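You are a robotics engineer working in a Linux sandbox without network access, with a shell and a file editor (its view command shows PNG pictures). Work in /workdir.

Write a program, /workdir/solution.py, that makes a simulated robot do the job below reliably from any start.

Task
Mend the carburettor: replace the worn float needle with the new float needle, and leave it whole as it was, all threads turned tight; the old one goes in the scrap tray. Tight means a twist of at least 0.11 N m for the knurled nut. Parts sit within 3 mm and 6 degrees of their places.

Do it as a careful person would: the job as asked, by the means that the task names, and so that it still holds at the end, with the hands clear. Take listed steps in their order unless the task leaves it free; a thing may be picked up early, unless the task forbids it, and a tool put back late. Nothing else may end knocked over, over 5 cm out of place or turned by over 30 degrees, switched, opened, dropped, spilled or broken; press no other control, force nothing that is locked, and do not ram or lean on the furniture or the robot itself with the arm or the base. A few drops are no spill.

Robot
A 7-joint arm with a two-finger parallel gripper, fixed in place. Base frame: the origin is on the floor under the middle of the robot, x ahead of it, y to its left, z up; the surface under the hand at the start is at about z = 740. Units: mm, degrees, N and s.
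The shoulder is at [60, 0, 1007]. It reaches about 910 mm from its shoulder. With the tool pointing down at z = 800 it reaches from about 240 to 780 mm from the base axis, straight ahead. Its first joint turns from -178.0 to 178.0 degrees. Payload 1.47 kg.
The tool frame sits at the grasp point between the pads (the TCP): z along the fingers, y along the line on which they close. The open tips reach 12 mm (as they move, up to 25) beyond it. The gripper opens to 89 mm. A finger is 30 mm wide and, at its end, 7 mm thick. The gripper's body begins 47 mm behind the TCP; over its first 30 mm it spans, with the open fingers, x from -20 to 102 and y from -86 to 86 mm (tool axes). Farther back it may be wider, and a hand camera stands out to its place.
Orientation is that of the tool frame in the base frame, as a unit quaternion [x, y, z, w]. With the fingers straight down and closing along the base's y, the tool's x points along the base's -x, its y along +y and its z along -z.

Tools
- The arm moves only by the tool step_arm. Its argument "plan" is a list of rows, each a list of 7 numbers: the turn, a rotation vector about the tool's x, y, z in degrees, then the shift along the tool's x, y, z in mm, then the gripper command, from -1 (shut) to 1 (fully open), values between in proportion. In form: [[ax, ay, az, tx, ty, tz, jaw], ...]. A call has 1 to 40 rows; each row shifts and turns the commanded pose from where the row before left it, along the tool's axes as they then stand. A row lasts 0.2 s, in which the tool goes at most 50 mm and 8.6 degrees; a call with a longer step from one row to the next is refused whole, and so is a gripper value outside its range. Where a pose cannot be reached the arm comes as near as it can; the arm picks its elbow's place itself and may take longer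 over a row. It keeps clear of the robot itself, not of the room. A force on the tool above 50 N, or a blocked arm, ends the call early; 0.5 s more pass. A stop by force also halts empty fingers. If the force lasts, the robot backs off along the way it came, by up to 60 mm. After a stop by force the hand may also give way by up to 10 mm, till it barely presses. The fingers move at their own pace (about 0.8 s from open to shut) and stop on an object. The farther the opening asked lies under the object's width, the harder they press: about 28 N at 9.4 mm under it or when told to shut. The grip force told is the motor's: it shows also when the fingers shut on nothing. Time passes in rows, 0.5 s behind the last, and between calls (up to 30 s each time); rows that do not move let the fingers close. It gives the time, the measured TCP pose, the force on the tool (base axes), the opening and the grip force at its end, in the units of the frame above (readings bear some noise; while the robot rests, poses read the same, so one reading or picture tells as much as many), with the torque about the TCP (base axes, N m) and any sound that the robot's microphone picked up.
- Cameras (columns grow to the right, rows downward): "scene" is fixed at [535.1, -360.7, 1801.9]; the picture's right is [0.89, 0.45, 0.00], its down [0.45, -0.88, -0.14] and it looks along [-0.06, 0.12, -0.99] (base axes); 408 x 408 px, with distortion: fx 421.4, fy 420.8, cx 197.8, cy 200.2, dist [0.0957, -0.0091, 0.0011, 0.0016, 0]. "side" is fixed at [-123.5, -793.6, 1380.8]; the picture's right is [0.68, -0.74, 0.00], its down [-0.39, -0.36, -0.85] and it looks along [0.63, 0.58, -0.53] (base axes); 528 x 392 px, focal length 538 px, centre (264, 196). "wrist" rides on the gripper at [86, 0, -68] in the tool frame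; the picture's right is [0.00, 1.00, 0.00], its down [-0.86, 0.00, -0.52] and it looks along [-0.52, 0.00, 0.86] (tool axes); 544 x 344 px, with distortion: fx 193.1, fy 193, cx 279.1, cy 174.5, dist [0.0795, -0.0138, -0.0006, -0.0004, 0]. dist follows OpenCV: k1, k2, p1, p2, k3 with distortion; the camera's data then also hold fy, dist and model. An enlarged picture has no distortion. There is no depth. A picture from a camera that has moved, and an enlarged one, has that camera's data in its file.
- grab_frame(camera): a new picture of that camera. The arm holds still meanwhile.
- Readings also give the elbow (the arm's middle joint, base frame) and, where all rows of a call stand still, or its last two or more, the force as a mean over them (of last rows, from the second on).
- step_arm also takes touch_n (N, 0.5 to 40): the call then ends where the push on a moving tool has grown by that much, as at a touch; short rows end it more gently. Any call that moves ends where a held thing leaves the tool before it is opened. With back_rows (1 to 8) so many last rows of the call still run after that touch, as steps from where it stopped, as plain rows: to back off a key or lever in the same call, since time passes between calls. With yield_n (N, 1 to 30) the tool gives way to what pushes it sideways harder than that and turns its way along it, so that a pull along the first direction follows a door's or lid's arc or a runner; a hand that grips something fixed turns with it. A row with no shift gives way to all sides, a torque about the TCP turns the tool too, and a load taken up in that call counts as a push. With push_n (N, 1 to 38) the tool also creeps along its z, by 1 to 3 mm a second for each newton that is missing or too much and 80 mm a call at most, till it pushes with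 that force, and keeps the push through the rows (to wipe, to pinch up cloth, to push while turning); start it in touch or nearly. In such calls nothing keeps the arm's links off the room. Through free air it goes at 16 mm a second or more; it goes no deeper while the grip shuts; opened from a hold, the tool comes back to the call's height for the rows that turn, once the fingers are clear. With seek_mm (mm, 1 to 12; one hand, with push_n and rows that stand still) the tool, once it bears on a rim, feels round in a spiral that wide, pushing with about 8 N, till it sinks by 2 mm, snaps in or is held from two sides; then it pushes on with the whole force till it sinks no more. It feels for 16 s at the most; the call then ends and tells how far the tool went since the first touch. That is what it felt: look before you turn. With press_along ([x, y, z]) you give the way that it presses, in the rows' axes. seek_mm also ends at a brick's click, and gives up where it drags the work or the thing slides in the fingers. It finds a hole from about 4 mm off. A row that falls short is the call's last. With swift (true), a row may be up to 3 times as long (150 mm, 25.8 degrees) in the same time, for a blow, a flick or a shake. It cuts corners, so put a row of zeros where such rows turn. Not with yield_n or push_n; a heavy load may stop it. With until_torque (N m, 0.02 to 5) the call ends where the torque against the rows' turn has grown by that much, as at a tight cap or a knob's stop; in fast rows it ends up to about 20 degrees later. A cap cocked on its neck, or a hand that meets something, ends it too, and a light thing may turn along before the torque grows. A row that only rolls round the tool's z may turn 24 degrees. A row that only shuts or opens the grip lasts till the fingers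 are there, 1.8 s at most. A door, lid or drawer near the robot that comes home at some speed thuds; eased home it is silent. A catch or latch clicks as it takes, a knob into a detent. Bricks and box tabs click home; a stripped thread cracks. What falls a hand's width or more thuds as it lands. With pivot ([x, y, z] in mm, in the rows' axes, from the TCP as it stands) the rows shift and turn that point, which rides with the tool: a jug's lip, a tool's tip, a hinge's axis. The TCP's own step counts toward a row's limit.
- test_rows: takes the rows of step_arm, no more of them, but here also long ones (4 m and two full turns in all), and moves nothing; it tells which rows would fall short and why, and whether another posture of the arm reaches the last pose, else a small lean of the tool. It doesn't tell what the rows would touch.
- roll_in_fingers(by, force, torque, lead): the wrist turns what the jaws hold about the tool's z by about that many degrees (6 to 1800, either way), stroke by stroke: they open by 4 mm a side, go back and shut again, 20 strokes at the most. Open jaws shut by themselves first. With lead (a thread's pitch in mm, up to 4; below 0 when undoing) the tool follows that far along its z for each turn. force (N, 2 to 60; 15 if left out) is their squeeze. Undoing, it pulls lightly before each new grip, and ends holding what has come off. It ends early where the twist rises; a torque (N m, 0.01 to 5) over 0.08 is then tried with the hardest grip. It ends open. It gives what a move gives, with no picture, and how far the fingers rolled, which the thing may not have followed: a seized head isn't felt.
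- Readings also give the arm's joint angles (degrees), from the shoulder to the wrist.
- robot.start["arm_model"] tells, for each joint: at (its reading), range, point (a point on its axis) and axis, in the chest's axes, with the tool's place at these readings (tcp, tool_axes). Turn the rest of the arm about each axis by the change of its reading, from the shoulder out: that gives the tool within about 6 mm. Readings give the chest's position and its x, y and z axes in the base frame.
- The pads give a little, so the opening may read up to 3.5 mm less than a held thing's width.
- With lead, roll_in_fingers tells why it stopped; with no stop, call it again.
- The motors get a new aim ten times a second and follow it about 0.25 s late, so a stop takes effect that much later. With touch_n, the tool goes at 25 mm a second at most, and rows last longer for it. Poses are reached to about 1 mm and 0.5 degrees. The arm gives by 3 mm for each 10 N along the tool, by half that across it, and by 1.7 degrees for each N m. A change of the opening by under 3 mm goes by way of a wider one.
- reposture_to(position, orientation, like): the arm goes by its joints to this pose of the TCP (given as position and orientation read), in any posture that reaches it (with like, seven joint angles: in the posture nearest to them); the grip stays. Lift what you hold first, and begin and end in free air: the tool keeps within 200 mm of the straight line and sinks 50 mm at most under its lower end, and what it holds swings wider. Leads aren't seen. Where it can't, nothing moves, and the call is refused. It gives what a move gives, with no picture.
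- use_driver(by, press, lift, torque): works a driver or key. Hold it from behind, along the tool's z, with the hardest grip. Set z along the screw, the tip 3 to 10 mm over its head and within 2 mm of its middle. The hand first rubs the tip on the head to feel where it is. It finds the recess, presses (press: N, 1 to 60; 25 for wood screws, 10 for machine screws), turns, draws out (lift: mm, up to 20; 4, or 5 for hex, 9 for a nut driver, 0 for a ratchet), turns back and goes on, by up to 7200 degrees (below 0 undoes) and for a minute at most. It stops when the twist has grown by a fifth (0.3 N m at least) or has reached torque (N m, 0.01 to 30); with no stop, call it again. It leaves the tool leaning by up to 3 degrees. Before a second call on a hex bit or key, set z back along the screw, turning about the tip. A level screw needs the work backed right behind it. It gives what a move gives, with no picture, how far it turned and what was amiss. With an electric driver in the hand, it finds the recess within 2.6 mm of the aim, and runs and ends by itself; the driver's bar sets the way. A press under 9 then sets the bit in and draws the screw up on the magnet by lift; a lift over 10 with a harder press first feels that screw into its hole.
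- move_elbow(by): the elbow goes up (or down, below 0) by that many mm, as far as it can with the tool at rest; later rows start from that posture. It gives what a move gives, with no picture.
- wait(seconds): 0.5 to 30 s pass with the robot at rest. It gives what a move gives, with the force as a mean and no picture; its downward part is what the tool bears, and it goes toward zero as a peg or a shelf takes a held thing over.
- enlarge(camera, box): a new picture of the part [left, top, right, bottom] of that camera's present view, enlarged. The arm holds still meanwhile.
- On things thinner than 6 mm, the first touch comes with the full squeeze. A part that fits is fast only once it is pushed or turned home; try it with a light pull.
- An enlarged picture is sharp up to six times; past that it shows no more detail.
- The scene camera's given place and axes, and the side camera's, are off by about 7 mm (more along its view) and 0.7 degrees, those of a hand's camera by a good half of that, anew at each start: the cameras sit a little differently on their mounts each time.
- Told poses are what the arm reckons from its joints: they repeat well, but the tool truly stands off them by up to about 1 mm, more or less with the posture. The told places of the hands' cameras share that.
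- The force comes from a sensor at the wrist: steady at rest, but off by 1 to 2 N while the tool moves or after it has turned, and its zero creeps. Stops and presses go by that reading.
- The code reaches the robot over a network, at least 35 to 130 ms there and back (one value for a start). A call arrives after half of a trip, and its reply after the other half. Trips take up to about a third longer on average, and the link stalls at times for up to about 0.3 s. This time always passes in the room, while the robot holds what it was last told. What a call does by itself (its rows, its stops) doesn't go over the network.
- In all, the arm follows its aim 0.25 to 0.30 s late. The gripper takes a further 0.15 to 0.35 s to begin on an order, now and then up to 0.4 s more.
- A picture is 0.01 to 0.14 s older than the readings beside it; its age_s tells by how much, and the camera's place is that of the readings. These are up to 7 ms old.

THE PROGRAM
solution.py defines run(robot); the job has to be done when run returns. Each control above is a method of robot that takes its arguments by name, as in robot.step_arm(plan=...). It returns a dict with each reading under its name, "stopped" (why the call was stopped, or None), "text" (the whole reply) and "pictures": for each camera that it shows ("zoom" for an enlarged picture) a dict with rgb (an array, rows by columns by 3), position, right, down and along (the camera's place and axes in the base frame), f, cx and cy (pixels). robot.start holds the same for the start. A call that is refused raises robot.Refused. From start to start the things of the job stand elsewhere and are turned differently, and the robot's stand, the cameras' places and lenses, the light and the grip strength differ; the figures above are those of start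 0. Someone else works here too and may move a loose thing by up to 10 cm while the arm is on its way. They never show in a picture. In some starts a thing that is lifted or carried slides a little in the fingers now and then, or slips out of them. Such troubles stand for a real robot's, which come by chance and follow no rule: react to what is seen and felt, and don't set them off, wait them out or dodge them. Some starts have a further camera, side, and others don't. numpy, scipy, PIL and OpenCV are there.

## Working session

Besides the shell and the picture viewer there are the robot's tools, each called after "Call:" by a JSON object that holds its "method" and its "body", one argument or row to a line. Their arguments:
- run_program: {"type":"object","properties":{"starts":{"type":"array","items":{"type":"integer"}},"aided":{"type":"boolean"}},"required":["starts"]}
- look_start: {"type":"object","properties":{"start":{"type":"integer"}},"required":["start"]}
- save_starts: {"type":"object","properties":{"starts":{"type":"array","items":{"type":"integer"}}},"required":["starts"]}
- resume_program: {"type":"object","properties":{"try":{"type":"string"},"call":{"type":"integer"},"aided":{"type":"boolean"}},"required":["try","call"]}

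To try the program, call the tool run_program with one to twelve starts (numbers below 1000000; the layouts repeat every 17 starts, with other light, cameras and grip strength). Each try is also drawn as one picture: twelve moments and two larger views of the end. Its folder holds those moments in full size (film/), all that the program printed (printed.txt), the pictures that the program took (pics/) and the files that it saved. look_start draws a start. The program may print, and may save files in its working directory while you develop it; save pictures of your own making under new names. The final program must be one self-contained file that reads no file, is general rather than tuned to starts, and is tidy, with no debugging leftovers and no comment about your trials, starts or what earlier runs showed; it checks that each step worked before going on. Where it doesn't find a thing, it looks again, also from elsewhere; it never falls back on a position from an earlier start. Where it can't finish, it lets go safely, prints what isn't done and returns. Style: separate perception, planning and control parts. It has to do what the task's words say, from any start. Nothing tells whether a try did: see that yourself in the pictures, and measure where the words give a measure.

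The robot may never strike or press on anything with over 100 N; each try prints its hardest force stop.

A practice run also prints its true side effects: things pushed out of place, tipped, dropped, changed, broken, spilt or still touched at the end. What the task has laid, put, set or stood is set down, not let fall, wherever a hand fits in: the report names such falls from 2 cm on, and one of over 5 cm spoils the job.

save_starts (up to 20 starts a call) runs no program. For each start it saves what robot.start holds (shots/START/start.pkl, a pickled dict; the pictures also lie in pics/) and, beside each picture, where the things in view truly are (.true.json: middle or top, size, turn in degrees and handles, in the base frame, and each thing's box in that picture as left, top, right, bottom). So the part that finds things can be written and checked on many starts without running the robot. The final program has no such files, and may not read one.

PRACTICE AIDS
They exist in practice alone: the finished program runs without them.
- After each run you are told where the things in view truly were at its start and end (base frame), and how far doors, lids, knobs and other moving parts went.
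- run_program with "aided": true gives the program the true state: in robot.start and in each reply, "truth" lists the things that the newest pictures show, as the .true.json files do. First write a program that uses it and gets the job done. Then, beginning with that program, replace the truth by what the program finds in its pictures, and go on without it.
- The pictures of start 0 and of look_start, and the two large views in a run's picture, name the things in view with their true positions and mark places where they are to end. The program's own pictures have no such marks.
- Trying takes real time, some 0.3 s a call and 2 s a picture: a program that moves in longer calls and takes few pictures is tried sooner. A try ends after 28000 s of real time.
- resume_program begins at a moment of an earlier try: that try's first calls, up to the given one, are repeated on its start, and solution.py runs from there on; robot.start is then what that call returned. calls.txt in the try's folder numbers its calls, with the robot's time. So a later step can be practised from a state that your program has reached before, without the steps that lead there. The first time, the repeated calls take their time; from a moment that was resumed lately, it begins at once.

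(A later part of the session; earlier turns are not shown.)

```bash
cd /workdir && sed -n 421,860p solution.py
```

```text
    def __init__(self, robot, arm):
        self.robot, self.arm = robot, arm
        self.first = robot.start["pictures"]
        self.mount = inverse(arm.pose) @ View(self.first["wrist"]).pose
        self.first_views = [self.view_of(camera, picture) for camera, picture in self.first.items()]

    def view_of(self, camera, picture):
        if camera != "wrist":
            return View(picture)
        view = View(picture, self.arm.pose @ self.mount)
        view.hand, view.opening = self.arm.pose, self.arm.opening
        return view

    def picture(self, camera="wrist"):
        return self.view_of(camera, self.robot.grab_frame(camera=camera)["pictures"][camera])

    def close_up(self, point, radius, camera="wrist"):
        """An enlarged picture of what lies within `radius` of the point."""
        whole = self.view_of(camera, self.first[camera])
        corners = whole.project(point + radius * np.vstack([whole.pose[:3, :2].T, -whole.pose[:3, :2].T]))
        half = whole.size * np.clip(((corners.max(0) - corners.min(0)) / whole.size).max(), 1 / 6, 1) / 2
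        centre = np.clip(whole.project(point), half, whole.size - half)
        window = [int(round(edge)) for edge in (*(centre - half), *(centre + half))]
        return self.view_of(camera, self.robot.enlarge(camera=camera, box=window)["pictures"]["zoom"])

    def calibrate(self):
        """Finds the hand camera's true place on the hand from its pictures of the fingers."""
        sights = []
        for opening in (8, 40, 70):
            self.arm.set_opening(opening)
            view = self.close_up(carry(self.arm.pose, (5, 0, 12)), max(22, 0.36 * opening + 12))
            view.hand = None
            sights.append((view, moved(inverse(self.mount), finger_shape(self.arm.opening, DARK))))
        camera = sights[0][0].pose
        fit = fit_outline(sights, camera, (12, 12, 16, 0, 0, 0), camera[:3, :3])
        fit = fit_outline(sights, fit.pose, (1, 1, 1, 0.1, 0.1, 0.1), camera[:3, :3])
        if fit.support < 0.4:
            raise Mishap("the fingers do not show clearly")
        self.mount = self.mount @ inverse(fit.pose) @ camera


# ---- Searching the bench, seen from straight above ---------------------------------------------------

Match = namedtuple("Match", "pose score")


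def brim_height(corners):
    """The height of a solid's outline as it is seen from far above."""
    seen = (corners[:, :2] - corners[:, :2].mean(0)) * (1 + 1e-4 * corners[:, 2:])
    return corners[cv2.convexHull(seen.astype(np.float32), returnPoints=False)[:, 0], 2].mean()


class Plan:
    """A square of the bench, with the materials that some views show over each of its cells."""

    def __init__(self, views, centre, radius, cell, ground="bench"):
        ticks = np.arange(-radius, radius + cell / 2, cell)
        self.views, self.cell, self.ground = views, cell, ground
        self.grid = np.stack(np.meshgrid(centre[0] + ticks, centre[1] + ticks), -1)
        self.levels = {}

    def points(self, height):
        return np.dstack([self.grid, np.full(self.grid.shape[:2], height)])

    def layer(self, material, height):
        """How much the cells look like the material at this height; zero where no view shows them."""
        height = round(height / self.cell) * self.cell
        if height not in self.levels:
            total, count = 0.0, 0
            for view in self.views:
                pixels = view.project(self.points(height))
                seen = (view.shows(pixels) & ~view.lookup(view.hidden, pixels))[..., None]
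                total, count = total + seen * view.lookup(view.materials, pixels), count + seen
            self.levels[height] = (total / np.maximum(count, 1)).astype(np.float32)
        return self.levels[height][..., list(TINTS).index(material)]

    def stencil(self, outlines, half):
        """The cells round the origin that the outlines cover."""
        image = np.zeros((8 * half + 4,) * 2, np.uint8)
        for corners in outlines:
            cells = np.rint(8 * (4 * (corners[:, :2] / self.cell + half) + 1.5)).astype(np.int32)
            cv2.fillConvexPoly(image, cv2.convexHull(cells), 255, shift=3)
        return cv2.resize(image, (2 * half + 1,) * 2, interpolation=cv2.INTER_AREA).astype(np.float32) / 255

    def mean_under(self, stencil, layer):
        return cv2.filter2D(layer, -1, stencil / stencil.sum(), borderType=cv2.BORDER_CONSTANT)

    def likeness(self, solids, floor):
        """For each cell, how much it looks as if the solids stood there, with free ground round them."""
        solids = sorted((solid for solid in solids if solid.material), key=lambda solid: -solid.corners[:, 2].max())
        if not solids:
            return np.zeros(self.grid.shape[:2])
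        extent = max(np.abs(solid.corners[:, :2]).max() for solid in solids)
        band = int(np.ceil(np.clip(extent / 3, 4, 14) / self.cell))
        half = int(extent / self.cell) + band + 2
        brush = cv2.getStructuringElement(cv2.MORPH_ELLIPSE, (2 * band + 1,) * 2)
        covered, scores = self.stencil([], half), []
        for material in dict.fromkeys(solid.material for solid in solids):
            own = [solid.corners for solid in solids if solid.material == material]
            inside = self.stencil(own, half)
            shown = inside * (1 - covered)
            if shown.sum() > 0.2 * inside.sum():
                layer = self.layer(material, floor + brim_height(own[0]))
                scores.append(self.mean_under(shown, layer)
                              - self.mean_under(cv2.dilate(inside, brush) - inside, layer))
            covered = np.maximum(covered, inside)
        free = self.mean_under(cv2.dilate(covered, brush) - covered, self.layer(self.ground, floor))
        return np.maximum(np.mean(scores, 0), 0) * (0.4 + 0.6 * free)

    def search(self, solids, attitudes, floor=BENCH, count=1, apart=25.0, allowed=True):
        """The places that look most like the solids in one of these attitudes, best first."""
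        maps = np.array([self.likeness(moved(attitude, solids), floor) for attitude in attitudes])
        best, matches = maps.max(0) * allowed, []
        for _ in range(count):
            cell = np.unravel_index(best.argmax(), best.shape)
            attitude = attitudes[maps[:, cell[0], cell[1]].argmax()]
            matches.append(Match(shift(*self.grid[cell], floor) @ attitude, float(best[cell])))
            best = best * (np.linalg.norm(self.grid - self.grid[cell], axis=2) > apart)
        return matches

    def bench(self):
        """The bench as a strip: a pose on its middle line with y toward the wall, and its half width."""
        green = (self.layer("bench", BENCH) > 0.7).astype(np.uint8)
        cells = self.points(BENCH)[cv2.morphologyEx(green, cv2.MORPH_OPEN, np.ones((5, 5), np.uint8)) > 0]
        if not len(cells):
            raise Mishap("the bench is not to be seen")
        middle = cells.mean(0)
        frames = [upright(middle, bearing(middle) + yaw) for yaw in np.arange(-180.0, 0.0)]
        spans = [np.percentile((cells - middle) @ frame[:3, 1], (0.2, 99.8)) for frame in frames]
        frame, span = min(zip(frames, spans), key=lambda pair: np.ptp(pair[1]))
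        return frame @ shift(y=span.mean()), np.ptp(span) / 2

    def footprint(self, corners, attitudes, allowed):
        """Where a big thing stands of which only the near edges show: free bench ends at its outline."""
        half = int(np.linalg.norm(corners[:, :2], axis=1).max() / self.cell) + 5
        brush, free, maps = np.ones((7, 7), np.uint8), self.layer("bench", BENCH), []
        for attitude in attitudes:
            inside = self.stencil([carry(attitude, corners)], half)
            maps.append(self.mean_under(cv2.dilate(inside, brush) - inside, free) - self.mean_under(inside, free)
                        - self.mean_under(inside - cv2.erode(inside, brush), free))
        maps = np.array(maps) * allowed
        index, *cell = np.unravel_index(maps.argmax(), maps.shape)
        return Match(shift(*self.grid[tuple(cell)], BENCH) @ attitudes[index], float(maps.max()))


def all_round(rest=np.eye(4), step=15, span=360):
    return [turn("z", yaw) @ rest for yaw in np.arange(0, span, step)]


# ---- Fitting the outline of a known shape ------------------------------------------------------------

Fit = namedtuple("Fit", "pose support")
MISS = Fit(None, 0.0)
Rim = namedtuple("Rim", "view points pixels normals cues weights")


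def likeliest(fits):
    return max(fits, key=lambda fit: fit.support, default=MISS)


def may_cover(solid, other):
    """Whether the other solid can hide a part of this one's outline."""
    above = (solid.facing * other.corners[:, 2]).min() >= solid.facing * solid.corners[0, 2]
    return other is not solid and not other.facing and above


def rim_of(view, solids, pose, spacing=5.0):
    """Visible points on the outlines of the solids, with their pixels and outward normals."""
    placed = [carry(pose, solid.corners) for solid in solids]
    drawn = [view.project(corners) for corners in placed]
    masks = [view.mask([pixels]) for pixels in drawn]
    eye = carry(inverse(pose), place_of(view.pose))
    found = [(np.zeros((0, 3)), np.zeros((0, 2)), np.zeros((0, 2)), np.zeros((0, 3)), np.zeros((0, 1)))]
    for solid, corners, pixels in zip(solids, placed, drawn):
        towards = eye - solid.corners[0]
        if solid.cue is None or solid.facing and solid.facing * towards[2] < 0.3 * np.linalg.norm(towards):
            continue
        order = cv2.convexHull(pixels.astype(np.float32), returnPoints=False)[:, 0]
        ring, flat = corners[np.r_[order, order[0]]], pixels[np.r_[order, order[0]]]
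        edges = np.diff(flat, axis=0)
        lengths = np.linalg.norm(edges, axis=1) + 1e-9
        ends = np.cumsum(lengths)
        marks = np.linspace(0, ends[-1], int(np.clip(ends[-1] / spacing, 16, 160)), endpoint=False) + 1e-3
        edge = np.searchsorted(ends, marks)
        share = (1 - (ends[edge] - marks) / lengths[edge])[:, None]
        points = ring[edge] * (1 - share) + ring[edge + 1] * share
        at = view.project(points)
        normals = edges[edge, ::-1] * (1, -1) / lengths[edge, None]
        normals *= np.sign(((at - at.mean(0)) * normals).sum())
        seen = view.shows(at, 2) & ~view.lookup(view.hidden, at)
        for other, mask in zip(solids, masks):
            if may_cover(solid, other):
                seen &= ~view.lookup(mask, at + 1.5 * normals)
        found.append((points[seen], at[seen], normals[seen], np.tile(solid.cue, (seen.sum(), 1)),
                      np.full((seen.sum(), 1), len(marks) ** -0.5)))
    return Rim(view, *map(np.vstack, zip(*found)))


def edge_strength(rim, reach, width):
    """For each rim point and each pixel along its normal: how well an edge of its kind shows (0 to 1)."""
    pad = int(3 * width) + 1
    offsets = np.arange(-reach - pad, reach + pad + 1)
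    at = (rim.pixels[:, None] + offsets[:, None] * rim.normals[:, None]).astype(np.float32)
    colours = cv2.remap(rim.view.logs, at[..., 0], at[..., 1], cv2.INTER_LINEAR, borderMode=cv2.BORDER_REPLICATE)
    taps = np.arange(-pad, pad + 1)
    kernel = -taps * np.exp(-0.5 * (taps / width) ** 2)
    steps = cv2.filter2D(colours, -1, (2 * kernel / np.abs(kernel).sum())[None])[:, pad:-pad]
    signed = np.einsum("nmc,nc->nm", steps, rim.cues)
    unsigned = np.linalg.norm(steps + 3 * (steps - steps.mean(2, keepdims=True)), axis=2) * 3
    strength = np.maximum(np.where(rim.cues.any(1)[:, None], signed, unsigned), 0)
    return strength / (1 + strength)


def fit_outline(sights, pose, spread, axes=np.eye(3)):
    """Moves a shape till its outline lies on edges of the pictures.

    sights are pairs of a view and solids; spread is how far the pose may be off along and about the axes.
    """
    spread = np.array(spread, float)
    random = np.random.default_rng(0)
    total = np.zeros(6)

    def nudge(amounts):
        step = amounts * spread
        spin = Rotation.from_rotvec(axes @ step[3:], degrees=True).as_matrix()
        return rigid(spin, place_of(pose) + axes @ step[:3] - spin @ place_of(pose))

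    for scale in (1.0, 0.5, 0.2, 0.0, 0.0, 0.0):
        rims = [rim for rim in (rim_of(view, solids, pose) for view, solids in sights) if len(rim.points)]
        if not rims:
            return Fit(pose, 0.0)
        slopes = np.vstack([np.column_stack([
            ((rim.view.project(carry(nudge(0.01 * unit), rim.points)) - rim.pixels) * rim.normals).sum(1) / 0.01
            for unit in np.eye(6)]) for rim in rims])
        reach = int(np.clip(scale * np.linalg.norm(slopes, axis=1).max(), 4, 90))
        strength = np.vstack([edge_strength(rim, reach, max(1.0, reach / 14)) for rim in rims])
        rows = np.arange(len(slopes))
        if scale:
            step = np.zeros(6)
            for size in scale * np.array([1.0, 0.4, 0.15]):
                tries = step + np.vstack([np.zeros(6), random.uniform(-size, size, (1200, 6))]) * (spread > 0)
                columns = np.clip(np.rint(tries @ slopes.T).astype(int) + reach, 0, 2 * reach)
                scores = strength[rows, columns].mean(1) - 0.01 * ((total + tries) ** 2).sum(1)
                step = tries[scores.argmax()]
        else:
            peak = 1 + (strength * np.exp(-0.5 * (np.arange(-reach, reach + 1) / 4) ** 2))[:, 1:-1].argmax(1)
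            left, middle, right = (strength[rows, peak + k] for k in (-1, 0, 1))
            gaps = peak - reach + np.clip((right - left) / np.maximum(4 * middle - 2 * left - 2 * right, 1e-6), -1, 1)
            weighted = slopes.T * (middle ** 2 / (1 + gaps ** 2))
            step = np.linalg.solve(weighted @ slopes + 2 * np.eye(6), weighted @ gaps - 2 * total)
        pose = nudge(step) @ pose
        total += step
    weights = np.vstack([rim.weights for rim in rims])[:, 0]
    return Fit(pose, float(np.average(strength[:, reach - 1:reach + 2].max(1), weights=weights)))


def attitudes_of(thing, rest, step=15):
    """The ways in which a thing can be turned while it rests like this."""
    span = thing.period or step if abs(rest[2, 2]) > 0.9 else 360
    return all_round(rest, step, span)


def recognise(views, thing, near, floor, ground, free, radius):
    """The thing's likely poses at rest close to a point; their support counts colours and edges."""
    plan = Plan(views, near, radius + 2 * thing.radius, thing.radius / 22, ground)
    shape, allowed, matches = against(ground, thing.shape), free(plan.points(floor + 2)), []
    for rest in thing.rests:
        matches += plan.search(shape, attitudes_of(thing, rest), floor, 2, thing.radius, allowed)
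        if abs(rest[2, 2]) < 0.9:
            flipped = [thing.resting(turn("z", 180) @ match.pose) for match in matches[-2:]]
            matches += plan.search(shape, flipped, floor, 2, thing.radius, allowed)
    if thing is NEW_NEEDLE and ground == "grey":        # only its tip has a colour: every heading has to be tried
        matches += [plan.search(shape, [lying], floor, allowed=allowed)[0] for lying in all_round(thing.rests[1])]
    slack = 2 + thing.radius / 15
    for match in matches:
        if match.score > 0.15:
            fit = fit_outline([(view, shape) for view in views], match.pose, (slack, slack, 0.2, 0, 0, 10))
            yield Fit(fit.pose, (match.score + fit.support) / 2)


def confirm(views, thing, pose):
    """The thing's pose by its edges alone, where it is expected on another thing, in a list; or none."""
    lean = 3 if thing.period else 0
    fit = fit_outline([(view, against("grey", thing.shape)) for view in views], pose, (3, 3, 2, lean, lean, lean))
    return [Fit(fit.pose, fit.support + 0.1)] if fit.support > 0.42 else []


def free_fits(views, thing, ground, starts):
    """The three likeliest poses that come of these rough ones, when the part may be turned in any way."""
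    middle = shift(*thing.middle)
    sights = [(view, moved(inverse(middle), against(ground, thing.shape))) for view in views]
    fits = [fit_outline(sights, start @ middle, (10, 10, 7, 12, 12, 12)) for start in starts]
    for rough in sorted(fits, key=lambda fit: -fit.support)[:3]:
        fit = fit_outline(sights, rough.pose, (3, 3, 3, 5, 5, 3))
        yield Fit(fit.pose @ inverse(middle), fit.support + 0.08 * (ground == "grey"))


def askew(views, thing, pose):
    """The likeliest poses of a big part that lies crookedly on the carburettor, or hangs slantwise on its stud."""
    middle = shift(*thing.middle)
    starts = [shift(z=6) @ attitude for attitude in attitudes_of(thing, UPRIGHT)]
    for heading, (out, rise, lean), yaw in product(range(0, 360, 45), ((9, 10, 17), (24, 2, 33)), (-24, 0, 24)):
        starts.append(turn("z", heading) @ shift(out, 0, rise) @ turn("y", lean) @ turn("z", yaw - heading))
    return free_fits(views, thing, "grey", [pose @ middle @ start @ inverse(middle) for start in starts])


def propped(views, thing, near, floor, free, radius):
    """The likeliest poses of a big part that stands on an edge or a corner close to a point."""
    plan = Plan(views, near, radius + 2 * thing.radius, thing.radius / 14)
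    allowed = free(plan.points(floor + thing.radius / 2))
    leans = [thing.resting(turn("y", lean) @ spin) for spin in all_round(UPRIGHT, 45, thing.period)
             for lean in (30, 60, 120, 150)]
    matches = [plan.search(thing.shape, all_round(lean, 20), floor, allowed=allowed)[0] for lean in leans]
    return free_fits(views, thing, "bench", [match.pose for match in matches if match.score > 0.2])


def share_of(material, views, thing, pose):
    """How much of what is made of a material in a part shows that material's tint."""
    tints = []
    for view in views:
        inside = view.mask(view.project(carry(pose, solid.corners)) for solid in thing.shape
                           if solid.material == material)
        tints += list(view.materials[inside & ~view.hidden, list(TINTS).index(material)])
    return sum(tints) / max(len(tints), 1)


def is_plausible(views, thing, pose):
    """The float is cream.  Nut and chamber are plain on top; their hollow sides and the bowl are full of edges."""
    if not thing.lid:
        return thing is not FLOAT or share_of("cream", views, thing, pose) > 0.35
    length, width, boss, top = thing.lid
    x, y = np.mgrid[-length:length + 1, -width:width + 1]
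    doubt = 0.0
    for view, (height, facing) in product(views, ((top, 1), (0, -1))):
        towards = carry(inverse(pose), place_of(view.pose)) - (0, 0, height)
        if facing * towards[2] > 0.1 * np.linalg.norm(towards):
            smooth = cv2.blur(view.logs[..., :2].mean(2), (max(3, int(view.pixels_per_mm(place_of(pose)))),) * 2)
            shades = view.lookup(smooth, view.project(carry(pose, np.dstack([x, y, np.full(x.shape, height)]))))
            slopes = np.hypot(*np.gradient(shades))
            doubt += facing * ((slopes[np.hypot(x, y) >= boss] > 0.035).mean() - 0.22)
    return doubt <= 0


def is_seat_filled(views, seat):
    """Whether a needle stands in the seat: its head then hides a part of the seat's brass ring."""
    steps = []
    for view in views:
        ring = view.project(carry(seat, lathed((4.6, 8), count=48)))
        warmth = view.lookup(view.logs[..., 1] - view.logs[..., 2], ring)
        hidden, near = (view.lookup(view.mask([view.project(carry(seat, lathed((radius, 12), (radius, 17))))]), ring)
                        for radius in (2.7, 4.5))
        if hidden.any() and not near.all():
            steps.append(np.median(warmth[~near]) - np.median(warmth[hidden]))
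    return bool(steps) and np.mean(steps) > 0.22


def slide_in_hand(view, thing, pose):
    """How far a held part has slid between the pads from where it should be, in the tool's axes."""
    axes = view.hand[:3, :3]
    near, far = (fit_outline([(view, thing.shape)], shift(*depth * axes[:, 2]) @ pose, (8, 0, 8, 0, 0, 0), axes)
                 for depth in (0, 14))
    fit = far if far.support > near.support + 0.07 else near
    return (place_of(fit.pose) - place_of(pose)) @ axes * (fit.support > 0.3)


def tip_astray(view, pose):
    """How far the new needle's red tip shows from where it would at this pose."""
    tip, body = (view.mask([view.project(carry(pose, solid.corners))]) for solid in NEW_NEEDLE.shape[:2])
    red = ((view.materials[..., list(TINTS).index("red")] > 0.5) & ~view.hidden).astype(np.uint8)
    expected, seen = np.argwhere(tip & ~body), np.argwhere(cv2.morphologyEx(red, cv2.MORPH_OPEN, np.ones((3, 3))))
    if not len(seen) or not len(expected):
        return np.inf
    return float(abs(np.median(seen[:, 0]) - np.median(expected[:, 0]))) / view.pixels_per_mm(place_of(pose))


def way_round(thing, pose, last):
    """Of the poses that look like this one, the one that comes of the last by sliding, or by rolling on its way."""
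    way = turn("z", bearing(place_of(pose) - place_of(last)))
    rolls = [way @ turn("y", angle) @ inverse(way) @ last for angle in (0, 90, 180, 270)]
    rolled = max(rolls, key=lambda roll: round(3 * roll[:3, 2] @ pose[:3, 2]))
    return min(thing.twins(pose, 360), key=lambda twin: angle_between(twin, rolled))


# ======================================================================================================
# Planning
# ======================================================================================================

TOUCHING = 0.8      # how far a planned pose may reach into a surface that is found by touch


class Kinematics:
    """The arm's postures with the elbow up."""

    def __init__(self, start):
        model = start["arm_model"]
        chest = rigid(np.array(start["chest axes"]).T, start["chest position"])
        self.readings = np.array(model["at"])
        self.limits = np.array(model["range"])
        self.points = carry(chest, model["point"])
        self.axes = np.array(model["axis"]) @ chest[:3, :3].T
        self.axes /= np.linalg.norm(self.axes, axis=1, keepdims=True)
        self.tool = rigid(Rotation.from_quat(start["orientation"]).as_matrix(), start["position"])

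    def forward(self, joints):
        """The tool's pose, and a point on each joint's axis and its direction."""
        turns = Rotation.from_rotvec(self.axes * (joints - self.readings)[:, None], degrees=True).as_matrix()
        rotation, offset, points, axes = np.eye(3), np.zeros(3), [], []
        for point, axis, step in zip(self.points, self.axes, turns):
            points.append(rotation @ point + offset)
            axes.append(rotation @ axis)
            rotation = rotation @ step
            offset = points[-1] - rotation @ point
        return rigid(rotation, offset) @ self.tool, np.array(points), np.array(axes)

    def posture(self, pose, margin=15.0):
        """Joint angles that reach the pose with a margin to their ends and with a bent elbow, or None."""
        azimuth = bearing(carry(pose, (0, 0, -200)) - SHOULDER)
        joints = np.array([azimuth, 10, 0, 90, 0, 80, wrap(azimuth - hand_angles(pose)[0])])
        free = [0, 1, 3, 4, 5, 6]
        for _ in range(30):
            tool, points, axes = self.forward(joints)
            twist = Rotation.from_matrix(pose[:3, :3] @ tool[:3, :3].T).as_rotvec()
            error = np.r_[pose[:3, 3] - tool[:3, 3], 200 * twist]
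            if np.linalg.norm(error) < 1:
                joints[6] = wrap(joints[6])
                room = np.minimum(joints - self.limits[:, 0], self.limits[:, 1] - joints)
                usable = min(room.min(), 3 * (joints[3] - 31), joints[5] - 2) > margin
                return joints if usable else None
            jacobian = np.c_[np.cross(axes, tool[:3, 3] - points), 200 * axes][free].T
            step = np.linalg.solve(jacobian.T @ jacobian + 100 * np.eye(6), jacobian.T @ error)
            joints[free] += np.degrees(step) * min(1.0, 0.4 / np.abs(step).max())
        return None

    def reaches(self, pose):
        return self.posture(pose, 3.0) is not None

    def ceiling(self, pose, step=20.0):
        """How high the hand can rise from this pose."""
        while pose[2, 3] < BENCH + 400 and self.reaches(shift(z=step) @ pose):
```

```bash
cd /workdir && sed -n 861,1290p solution.py
```

```text
            pose = shift(z=step) @ pose
        return pose[2, 3]


@lru_cache(maxsize=None)
def hand_cloud(opening):
    """Points on the hand (tool frame), and the room that each is to keep round itself."""
    half, tip = opening / 2, tip_reach(opening)
    knuckle = (54 + 0.8 * half, -38 - 0.62 * half)
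    link = np.vstack([np.linspace((half + 19, tip - 46), knuckle, 7), np.linspace(knuckle, (50, -110), 7),
                      [np.subtract(knuckle, (0, 12))]])
    finger = [(rounded((-16, 16), (tip - 16, tip), (half, half + 7), 2.7)[:, [0, 2, 1]], 0.0),
              (skin(box((-14, 14), (half, half + 7), (tip - 12, tip)), 4), 0.0),
              (skin(box((-16, 16), (half, half + 7), (tip - 45, tip - 8)), 7), 0.6),
              (skin(box((-8, 8), (half + 7, half + 14), (tip - 45, tip - 10)), 7), 0.6),
              (skin(box((-15, 15), (half, half + 19), (-55, tip - 43)), 11), 2.0),
              (np.array([(x, y, z) for x in (-8, 8) for y, z in link]), 2.0)]
    pieces = [(points * (1, side, 1), margin) for points, margin in finger for side in (-1, 1)]
    pieces += [(skin(box((-23, 30), (-52, 52), (-140, -50)), 14), 4.0),
               (skin(box((-57, -25), (-17, 17), (-125, -80)), 12), 4.0),
               (skin(box((77, 107), (-17, 17), (-105, -63)), 12), 4.0),
               (skin(box((30, 90), (-10, 10), (-160, -95)), 20), 4.0),
               (skin(box((-40, 40), (-40, 40), (-290, -140)), 27), 10.0)]
    return (np.vstack([points for points, _ in pieces]),
            np.concatenate([np.full(len(points), margin) for points, margin in pieces]))


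def underside(pose, opening):
    """The height of the hand's lowest point."""
    cloud, margins = hand_cloud(round(opening))
    return float((cloud @ pose[2, :3] + pose[2, 3] - margins).min())


class Obstacle:
    """A convex solid, grown by a margin for what is unsure about its place; finger tips may touch its top."""

    def __init__(self, corners, margin):
        faces = np.unique(ConvexHull(corners).equations.round(4), axis=0)
        self.normals = faces[:, :3]
        self.offsets = faces[:, 3:] - np.where(faces[:, 2:3] > 0.99, -TOUCHING, margin)

    def heights(self, points):
        return self.normals @ np.atleast_2d(points).T + self.offsets

    def hides(self, eye, points):
        """Whether the line from the eye to each point passes through the solid."""
        near, far = self.heights(eye), self.heights(points)
        crossing = near / np.where(near == far, 1e-9, near - far)
        enter = np.where(near > 0, np.where(far > 0, 2.0, crossing), 0.0).max(0)
        leave = np.where((near <= 0) & (far > 0), crossing, 1.0).min(0)
        return enter < leave


def is_over(thing, pose, points, inset=0.0):
    """Whether the points lie over the upright thing."""
    offsets = carry(inverse(pose), points) - thing.middle
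    return (np.abs(offsets) < np.ptp(thing.corners, axis=0) / 2 - inset)[..., :2].all(-1)


Ground = namedtuple("Ground", "height material pose bears")     # `bears` tells which points lie over it


class Room:
    """What stands on and round the bench, and where that leaves room for the hand."""

    def __init__(self, kinematics):
        self.kinematics = kinematics
        self.poses, self.obstacles = {}, {}
        self.bumps = []         # poses of the hand at which it met something that it had not seen
        self.misses = []        # places at which the fingers did not find a part that had been seen there
        self.hazards = []       # solids in which a missing part may lie
        self.floor = BENCH
        self.bench, self.half_width = UPRIGHT, np.inf

    def put(self, thing, pose, margin=1.0):
        self.poses[thing] = pose
        self.obstacles[thing] = [Obstacle(carry(pose, corners), margin) for corners in thing.bulk]

    def remove(self, thing):
        self.poses.pop(thing, None)
        self.obstacles.pop(thing, None)

    def beware(self, top):
        """Keeps the hand out of the room under a point."""
        self.hazards.append(Obstacle(top + lathed((60, -150), (60, 0), count=8), 1.0))

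    def lose(self, thing, pose):
        """Guesses where a part is that has dropped from a pose.  A big one may be perched on the carburettor."""
        below = upright((*pose[:2, 3], self.floor), yaw_of(pose))
        self.put(thing, self.home(thing) if is_over(CARB, self.poses[CARB], place_of(pose)) else below, 8)
        if thing.period:
            self.beware(carry(self.poses[CARB], (0, 0, 145)))

    def home(self, thing):
        return self.poses[CARB] @ thing.home

    def at_home(self, thing, pose, within=8.0):
        return np.linalg.norm(carry(pose, thing.middle) - carry(self.home(thing), thing.middle)) < within

    def seated(self, thing, pose):
        """The part's exact place on the carburettor, if a pose that was seen is close to it; else that pose."""
        seats = (seat for seat in thing.twins(self.home(thing), 360) if self.at_home(thing, pose, 2.5)
                 and (angle_between(seat, pose) < 4.5 if thing.period else is_upright(pose)))
        return next(seats, pose)

    def is_fitted(self, thing):
        """Whether the part was last seen sitting properly on the carburettor."""
        return thing in self.poses and self.at_home(thing, self.poses[thing], 1e-6)

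    def ledges(self, thing):
        """The tops of other things on which a part can lie."""
        return [Ground(pose[2, 3] + other.ledge[0], other.ledge[1], pose, partial(is_over, other, pose))
                for other, pose in self.poses.items()
                if other.ledge and other is not thing and is_upright(pose) and thing.radius < 1.5 * other.radius]

    def ground(self, thing, pose):
        """What a part at rest lies on."""
        middle, bottom = carry(pose, thing.middle), carry(pose, thing.corners)[:, 2].min()
        bench = Ground(self.floor, "bench", self.bench, partial(self.on_bench, inset=thing.radius / 3))
        ledges = [ledge for ledge in self.ledges(thing) if ledge.bears(middle) and bottom > ledge.height - 3]
        return max(ledges, key=lambda ledge: ledge.height, default=bench)

    def props(self, thing, pose):
        """Whether a part can stand slantwise like this: it touches something, and has not sunk into it."""
        touches = self.distances(carry(pose, skin(thing.corners, 8)), [thing]).min() < 4
        return (touches and self.distances(carry(pose, thing.middle), [thing]) > 0
                and carry(pose, thing.corners)[:, 2].min() > self.floor - 7)

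    def overhangs(self):
        """The corners of the solids that can hide a part on the foot plate."""
        things = [CARB, CHAMBER] if self.is_fitted(CHAMBER) else [CARB]
        solids = [carry(self.poses[thing], corners) for thing in things for corners in thing.bulk]
        lowest = (-np.inf, -np.inf, self.floor + 22)
        return [np.maximum(corners, lowest) for corners in solids if corners[:, 2].max() > lowest[2]]

    def solids(self, ignore):
        return [solid for thing, solids in self.obstacles.items() if thing not in ignore for solid in solids]

    def distances(self, points, ignore=()):
        flat, nearest = np.reshape(points, (-1, 3)), 500.0
        for solid in self.solids(ignore):
            nearest = np.minimum(nearest, solid.heights(flat).max(0))
        return np.broadcast_to(nearest, len(flat)).reshape(np.shape(points)[:-1])

    def gap_to(self, thing, points):
        return self.distances(points, [other for other in self.poses if other is not thing])

    def in_sight(self, eye, points, ignore=()):
        flat = np.reshape(points, (-1, 3))
        hidden = np.zeros(len(flat), bool)
        for solid in self.solids(ignore):
            hidden |= solid.hides(eye, flat)
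        return ~hidden.reshape(np.shape(points)[:-1])

    def on_bench(self, points, inset):
        """Whether the points lie over the stretch of the bench where the work is."""
        return (np.abs(carry(inverse(self.bench), points)[..., :2]) < (480, self.half_width - inset)).all(-1)

    def over_bench(self, pose, opening):
        return underside(pose, opening) > self.floor - TOUCHING

    def clearance(self, pose, opening, ignore=(), caution=1.0):
        """The least room left round the hand, beyond `caution` times the room that it is to keep."""
        if not self.over_bench(pose, opening):
            return -np.inf
        cloud, margins = hand_cloud(round(opening))
        cloud = carry(pose, cloud)
        gaps = np.min([self.distances(cloud, ignore), *(solid.heights(cloud).max(0) for solid in self.hazards)], 0)
        return float((gaps - caution * margins).min())

    def is_open_above(self, pose, opening, ignore):
        return all(self.clearance(shift(z=rise) @ pose, opening, ignore) >= 0 for rise in (15, 30, 45, 60))

    def is_barred(self, pose):
        """Whether the hand has more than once met something unseen on its way to this pose."""
        return sum(distance(pose, bump) < 6 and angle_between(pose, bump) < 15 for bump in self.bumps) > 1

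    def is_decoy(self, thing, pose):
        """Whether the fingers have more than once missed a loose part that seemed to lie here."""
        middle = carry(pose, thing.middle)
        return sum(np.linalg.norm(middle - miss) < 10 for miss in self.misses) > 1 and not self.at_home(thing, pose)

    def allows(self, pose, opening, ignore=(), caution=1.0):
        return self.clearance(pose, opening, ignore, caution) >= 0 and self.kinematics.posture(pose) is not None


# ---- Ways for the hand -------------------------------------------------------------------------------

def at_height(pose, z):
    return shift(z=z - pose[2, 3]) @ pose


def glide(kinematics, start, goal, stride=14.0, swing=6.0):
    """Poses from start to goal; the hand turns the way that keeps the wrist off its ends."""
    angles = hand_angles(start)
    change, ends = wrap(hand_angles(goal) - angles), [kinematics.posture(pose, 0.0) for pose in (start, goal)]
    if ends[0] is not None and ends[1] is not None:
        expected = wrap(ends[1][0] - ends[0][0]) - (ends[1][6] - ends[0][6])
        change[0] += 360 * round((expected - change[0]) / 360)
    count = int(np.ceil(max(distance(start, goal) / stride, np.linalg.norm(change) / swing, 1)))
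    return [hand_pose(place_of(start) + share * (place_of(goal) - place_of(start)), *angles + share * change)
            for share in np.linspace(0, 1, count + 1)]


def ramps(kinematics, start, first, last, goal):
    """Ways that slant from their lower end, which keep a load low for longer; the flattest first."""
    level = glide(kinematics, first, last)
    for count in (len(level) * eighths // 8 for eighths in (6, 5, 4, 3, 2)):
        yield [start, level[count], last] if start[2, 3] < goal[2, 3] else [first, level[-1 - count], goal]


def route(room, start, goal, opening, load=None):
    """The lowest clear way up, across and down, as its corners; `load` has points in the tool frame."""
    def clear(pose):
        return room.clearance(pose, opening) >= least and (
            load is None or room.distances(carry(pose, load)).min() > 6 and carry(pose, load)[:, 2].min() > room.floor)

    def passable(poses):
        return all(map(clear, poses[::-5] + poses)) and all(map(room.kinematics.reaches, poses[3::3]))

    pivots = [SHOULDER + share * (place_of(end) - SHOULDER) for share in (1.0, 0.75) for end in (start, goal)]
    pivots.append(carry(room.bench, (0, -room.half_width / 2, 0)))
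    lowest, ceilings = max(start[2, 3], goal[2, 3]), [room.kinematics.ceiling(end) for end in (start, goal)]
    tightest = np.clip(min(room.clearance(end, opening) for end in (start, goal)), -8, 5) - 1.5
    heights = np.arange(lowest, max(lowest + 1, BENCH + 380), 12.0)
    for least, z in chain(product((10, max(tightest, -1.5)), heights), product([tightest], heights[::-1])):
        first, last = at_height(start, min(z, ceilings[0])), at_height(goal, min(z, ceilings[1]))
        detours = ([first, *(hand_pose((*pivot[:2], z), hand_angles(end)[0]) for end in (start, goal)), last]
                   for pivot in pivots)
        ways = chain(() if load is None else ramps(room.kinematics, start, first, last, goal), [[first, last]], detours)
        for corners in ways if clear(first) and clear(last) else ():
            if passable([pose for pair in zip(corners, corners[1:]) for pose in glide(room.kinematics, *pair)]):
                return [start, *corners, goal]
    return None


def vantages(room, mount, points, reach, yaw, opening, ignore=()):
    """Hand poses from which the camera sees the points from `reach` away or more, nearest to `yaw` first."""
    sight = (-np.sin(np.radians(20)), 0, np.cos(np.radians(20)))
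    for tilt, farther in ((0, 0), (0, 55), (15, 55), (0, 130), (-15, 55), (20, 130)):
        for swing in sorted(range(-150, 181, 30), key=abs):
            hand = hand_pose((0, 0, 0), yaw + swing, tilt)
            eye = points.mean(0) - (reach + farther) * carry(hand, sight)
            hand = shift(*eye - place_of(hand @ mount)) @ hand
            if room.in_sight(eye, points, ignore).all() and room.allows(hand, opening, caution=2.5):
                yield hand


def overlooks(room, mount, point, yaw):
    """Hand poses that hold the camera high over a point, looking down."""
    for swing, (aside, tilt) in product((0, 90, -90, 180), ((0, 31), (-50, 38), (70, 20))):
        hand = hand_pose((0, 0, 0), yaw + swing, tilt)
        eye = carry(upright((*point[:2], BENCH), yaw + swing), (aside, 0, 430))
        hand = shift(*eye - place_of(hand @ mount)) @ hand
        if room.allows(hand, FULL_OPENING, caution=2.5):
            yield hand


def turning_range(room, pose, opening, ignore):
    """The widest range of yaws, half a turn at most, through which the hand can roll at this place."""
    azimuth = bearing(place_of(pose) - SHOULDER)
    yaws = azimuth + np.arange(-145.0, 146.0, 5.0)
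    for caution, needed in ((3.0, 150), (2.0, 90), (1.0, 30)):
        free = [room.allows(hand_pose(place_of(pose), yaw), opening, ignore, caution) for yaw in yaws]
        for steps in range(36, needed // 5 - 1, -1):
            firsts = [first for first in range(len(yaws) - steps) if all(free[first:first + steps + 1])]
            if firsts:
                return yaws[firsts[len(firsts) // 2]], yaws[firsts[len(firsts) // 2] + steps]
    raise Trouble("there is no room to turn the nut")


# ---- Moves of a part ---------------------------------------------------------------------------------

Move = namedtuple("Move", "source grip goal")
Shove = namedtuple("Shove", "start way goal")
APPROACH = 30.0
NEARLY_SHUT = 4.0
STEEPEST = 0.72     # sine of the slope along which the fingers may close on a part
TILTS = (0, 10, -10, 20, -20, 30, -30, 35, -35, 40, -40, 45, 50, 55, 60, 25, -25, 15, -15)
PAD_POINTS = ((0, 15), (-7, 10), (7, 10), (0, 7), (-11, 6), (11, 6), (-5, 3.6), (5, 3.6), (-10, 3.6), (10, 3.6),
              (-13, 3.6), (13, 3.6))


def sides_of(room, thing, pose):
    """The poses that a part may be taken for: a round one that stands free can be gripped from any side."""
    return [pose] if thing.period or abs(pose[2, 2]) < 0.9 or room.at_home(thing, pose) else thing.twins(pose)


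def carrying_yaw(thing, pose, goal):
    """The yaw at which to take a part up so that the wrist need not turn on the way to the goal."""
    swing = bearing(place_of(goal) - SHOULDER) - bearing(place_of(pose) - SHOULDER)
    return yaw_of(goal @ thing.grips[0].frame) - swing


def fitting_grips(room, thing, pose, yaw):
    """The grips that serve on the carburettor, each with the pose that it is meant for."""
    def effort(pair):
        source, grip = pair
        return grip.rank, abs(wrap(yaw_of(source @ grip.frame) - yaw))

    return sorted(product(sides_of(room, thing, pose), thing.grips), key=effort) if is_upright(pose) else []


def loose_grips(room, thing, pose, yaw):
    """All other ways to hold the part, the firm ones with an upright hand first.

    A lying needle can also be taken a little askew, since it swings into line as the fingers close.
    """
    middle = shift(*carry(pose, thing.middle))
    skews = (18, -18) if thing in NEEDLES and not is_upright(pose) else ()
    for spare, tilt, pinch, skew in chain(product((12, 6), TILTS, thing.pinches, [0]),
                                          product([12], TILTS, thing.pinches[:1], skews)):
        sides = sides_of(room, thing, middle @ turn("z", skew) @ inverse(middle) @ pose)
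        lines = [(side, sign * side[:3, :3] @ pinch.axis) for side in sides for sign in (1, -1)[:1 + (len(sides) == 1)]]
        hands = [(side, hand_pose((0, 0, 0), bearing(line) + 90, 0, -np.degrees(np.arcsin(line[2]))))
                 for side, line in lines if abs(line[2]) < STEEPEST]
        hands.sort(key=lambda pair: abs(wrap(yaw_of(pair[1]) - yaw)))
        for (x, depth), point, (side, hand) in product(PAD_POINTS, pinch.points, hands):
            hand = shift(*carry(side, point)) @ hand @ turn("y", tilt) @ shift(-x, 0, depth - tip_reach(pinch.width))
            yield side, Grip(inverse(side) @ hand, pinch.width, min(pinch.width + spare, FULL_OPENING - 3))


def is_level(room, hand, grip, slope=0.25):
    """Whether the fingers close along a fairly level line over the bench, at a tilt that the hand can take."""
    return abs(hand[2, 1]) < slope and -42 < hand_angles(hand)[1] < 95 and room.over_bench(hand, grip.width)


def choose_move(room, thing, grips, goals, useful=lambda goal: True):
    """The first grip with which the part can be taken up and put at one of the goals, or None."""
    def roomy(hand, grip):
        stages = ((0, grip.gap), (0, grip.width), (APPROACH / 2, grip.gap), (APPROACH, grip.gap))
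        door = hand @ shift(z=-APPROACH)
        return (all(room.clearance(hand @ shift(z=-back), opening, [thing], caution) >= 0 for back, opening in stages)
                and room.kinematics.posture(hand) is not None and room.kinematics.reaches(door)
                and room.is_open_above(door, grip.gap, [thing]) and not room.is_barred(hand))

    @lru_cache(maxsize=None)
    def serves(index):
        return useful(goals[index])

    grips = [(source, grip) for source, grip in grips if goals and is_level(room, goals[0] @ grip.frame, grip)
             and is_level(room, source @ grip.frame, grip, STEEPEST)]
    for caution in (2.5, 1.0):
        hopeless = set()
        for source, grip in grips:
            key = (grip.gap, *grip.frame.round(1).flat)
            if key not in hopeless and len(hopeless) < 40 and roomy(source @ grip.frame, grip):
                turns = [abs(wrap(yaw_of(goal @ grip.frame) - yaw_of(source @ grip.frame))) // 45 for goal in goals]
                for index in np.argsort(turns, kind="stable"):
                    if roomy(goals[index] @ grip.frame, grip) and serves(index):
                        return Move(source, grip, goals[index])
                hopeless.add(key)
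    return None


def strokes(thing, pose, heading, overlap):
    """Poses of the nearly shut hand just behind a part, from which its tips can shove it toward a heading."""
    frame = upright(carry(pose, thing.middle), heading)
    part = carry(inverse(frame) @ pose, thing.corners)
    rear = part[part[:, 0] < part[:, 0].min() + 2, 1].mean()
    for tilt, yaw in product((0, -7, 7, -15, 20, 45), (90, -90, 0, 180)):
        hand = hand_pose((0, 0, 0), yaw, tilt)
        cloud = carry(hand, hand_cloud(NEARLY_SHUT)[0])
        heights = cloud[:, 2] - cloud[:, 2].min()
        tips, front = cloud[heights < 3, 1], cloud[heights < np.ptp(part[:, 2]), 0].max()
        least, most = max(rear, 0) + overlap - tips.max(), min(rear, 0) - overlap - tips.min()
        for aside in ((least + most) / 2, least, most) if least <= most else ():
            yield frame @ shift(part[:, 0].min() - front - 4, aside, part[:, 2].min() - cloud[:, 2].min()) @ hand


def choose_shove(room, thing, pose, useful):
    """A way to shove a part out of a tight corner, or None."""
    corners = carry(pose, thing.corners)
    spare = min(room.distances(corners, [thing]).min(), 1.0) - 1.5
    turns = sorted(range(0, 360, 15), key=lambda angle: angle % 90 > 0)
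    for overlap, turned, length in product((4, -0.5), turns, (35, 65, 95)):
        heading = bearing(pose[:3, 1]) + turned
        way = carry(turn("z", heading), (length, 0, 0))
        slides = [shift(*share * way) for share in np.linspace(0, 1, length // 8)]
        path = np.array([carry(slide, corners) for slide in slides])
        if room.distances(path, [thing]).min() < spare or not room.on_bench(path[-1], 15).all():
            continue
        starts = (start for start in strokes(thing, pose, heading, overlap)
                  if all(room.allows(shift(z=rise) @ start, NEARLY_SHUT) for rise in (0, APPROACH / 2, APPROACH))
                  and all(room.allows(slide @ start, NEARLY_SHUT, [thing]) for slide in slides))
        for start in islice(starts, 1):
            if useful(slides[-1] @ pose):
                return Shove(start, way, slides[-1] @ pose)
    return None


def free_places(room, thing, rest, count=8):
    """Poses for a part on the open bench, well within reach and close to its berth."""
    carb = room.poses[CARB]
    points = carry(at_height(carb, room.floor), box(range(-375, 301, 15), range(-195, 196, 15), [0]))
    spare = room.distances(points + (0, 0, 3), [thing]) - thing.radius
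    reach = np.linalg.norm(points[:, :2] - SHOULDER[:2], axis=1)
    usable = room.on_bench(points, 45 + thing.radius) & (spare > 32) & (reach > 320) & (reach < 700)
    usable &= room.gap_to(CARB, points) > 55 + thing.radius / 2
    offsets = carry(inverse(carb), points)[:, :2] - thing.berth
    cost = np.linalg.norm(offsets * (1, 2), axis=1) + 0.3 * np.abs(reach - 450)
    cost += 4 * np.maximum(120 + thing.radius - room.gap_to(WALL, points), 0)
    for bump in room.bumps:
        cost += 20 * np.maximum(50 + 2 * thing.radius - np.linalg.norm(points[:, :2] - bump[:2, 3], axis=1), 0)
    chosen = points[usable][np.argsort(cost[usable])][:3 * count:3]
    return [shift(*point) @ attitude for point in chosen for attitude in all_round(rest, 30)]


def nearest_rests(thing, pose):
    return sorted(thing.rests, key=lambda rest: -rest[2, :3] @ pose[2, :3])


def next_move(room, thing, pose, yaw, goals=(), fitting=False):
    """A move to one of the goals (to the open bench, if none is given), one that leads toward that, or None."""
    def best(pose, places, any_grip=True, **options):
        grips = chain(fitting_grips(room, thing, pose, yaw), loose_grips(room, thing, pose, yaw) if any_grip else ())
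        return choose_move(room, thing, grips, places, **options)

    def righting(pose):
        """Lists of places at which the part is nearer to upright."""
        for rest in thing.rests:
            if rest[2, 2] > pose[2, 2] + 0.4:
                yield from (free_places(room, thing, lean) for lean in thing.leanings(rest))
        if thing is NEW_NEEDLE and not is_upright(pose) and room.is_fitted(CHAMBER):
            yield thing.twins(room.home(CHAMBER) @ shift(-24, 0, 33.1))

    def onward(pose):
        direct = best(pose, goals or free_places(room, thing, UPRIGHT), not fitting)
        return direct or next(filter(None, (best(pose, places) for places in righting(pose))), None)
```

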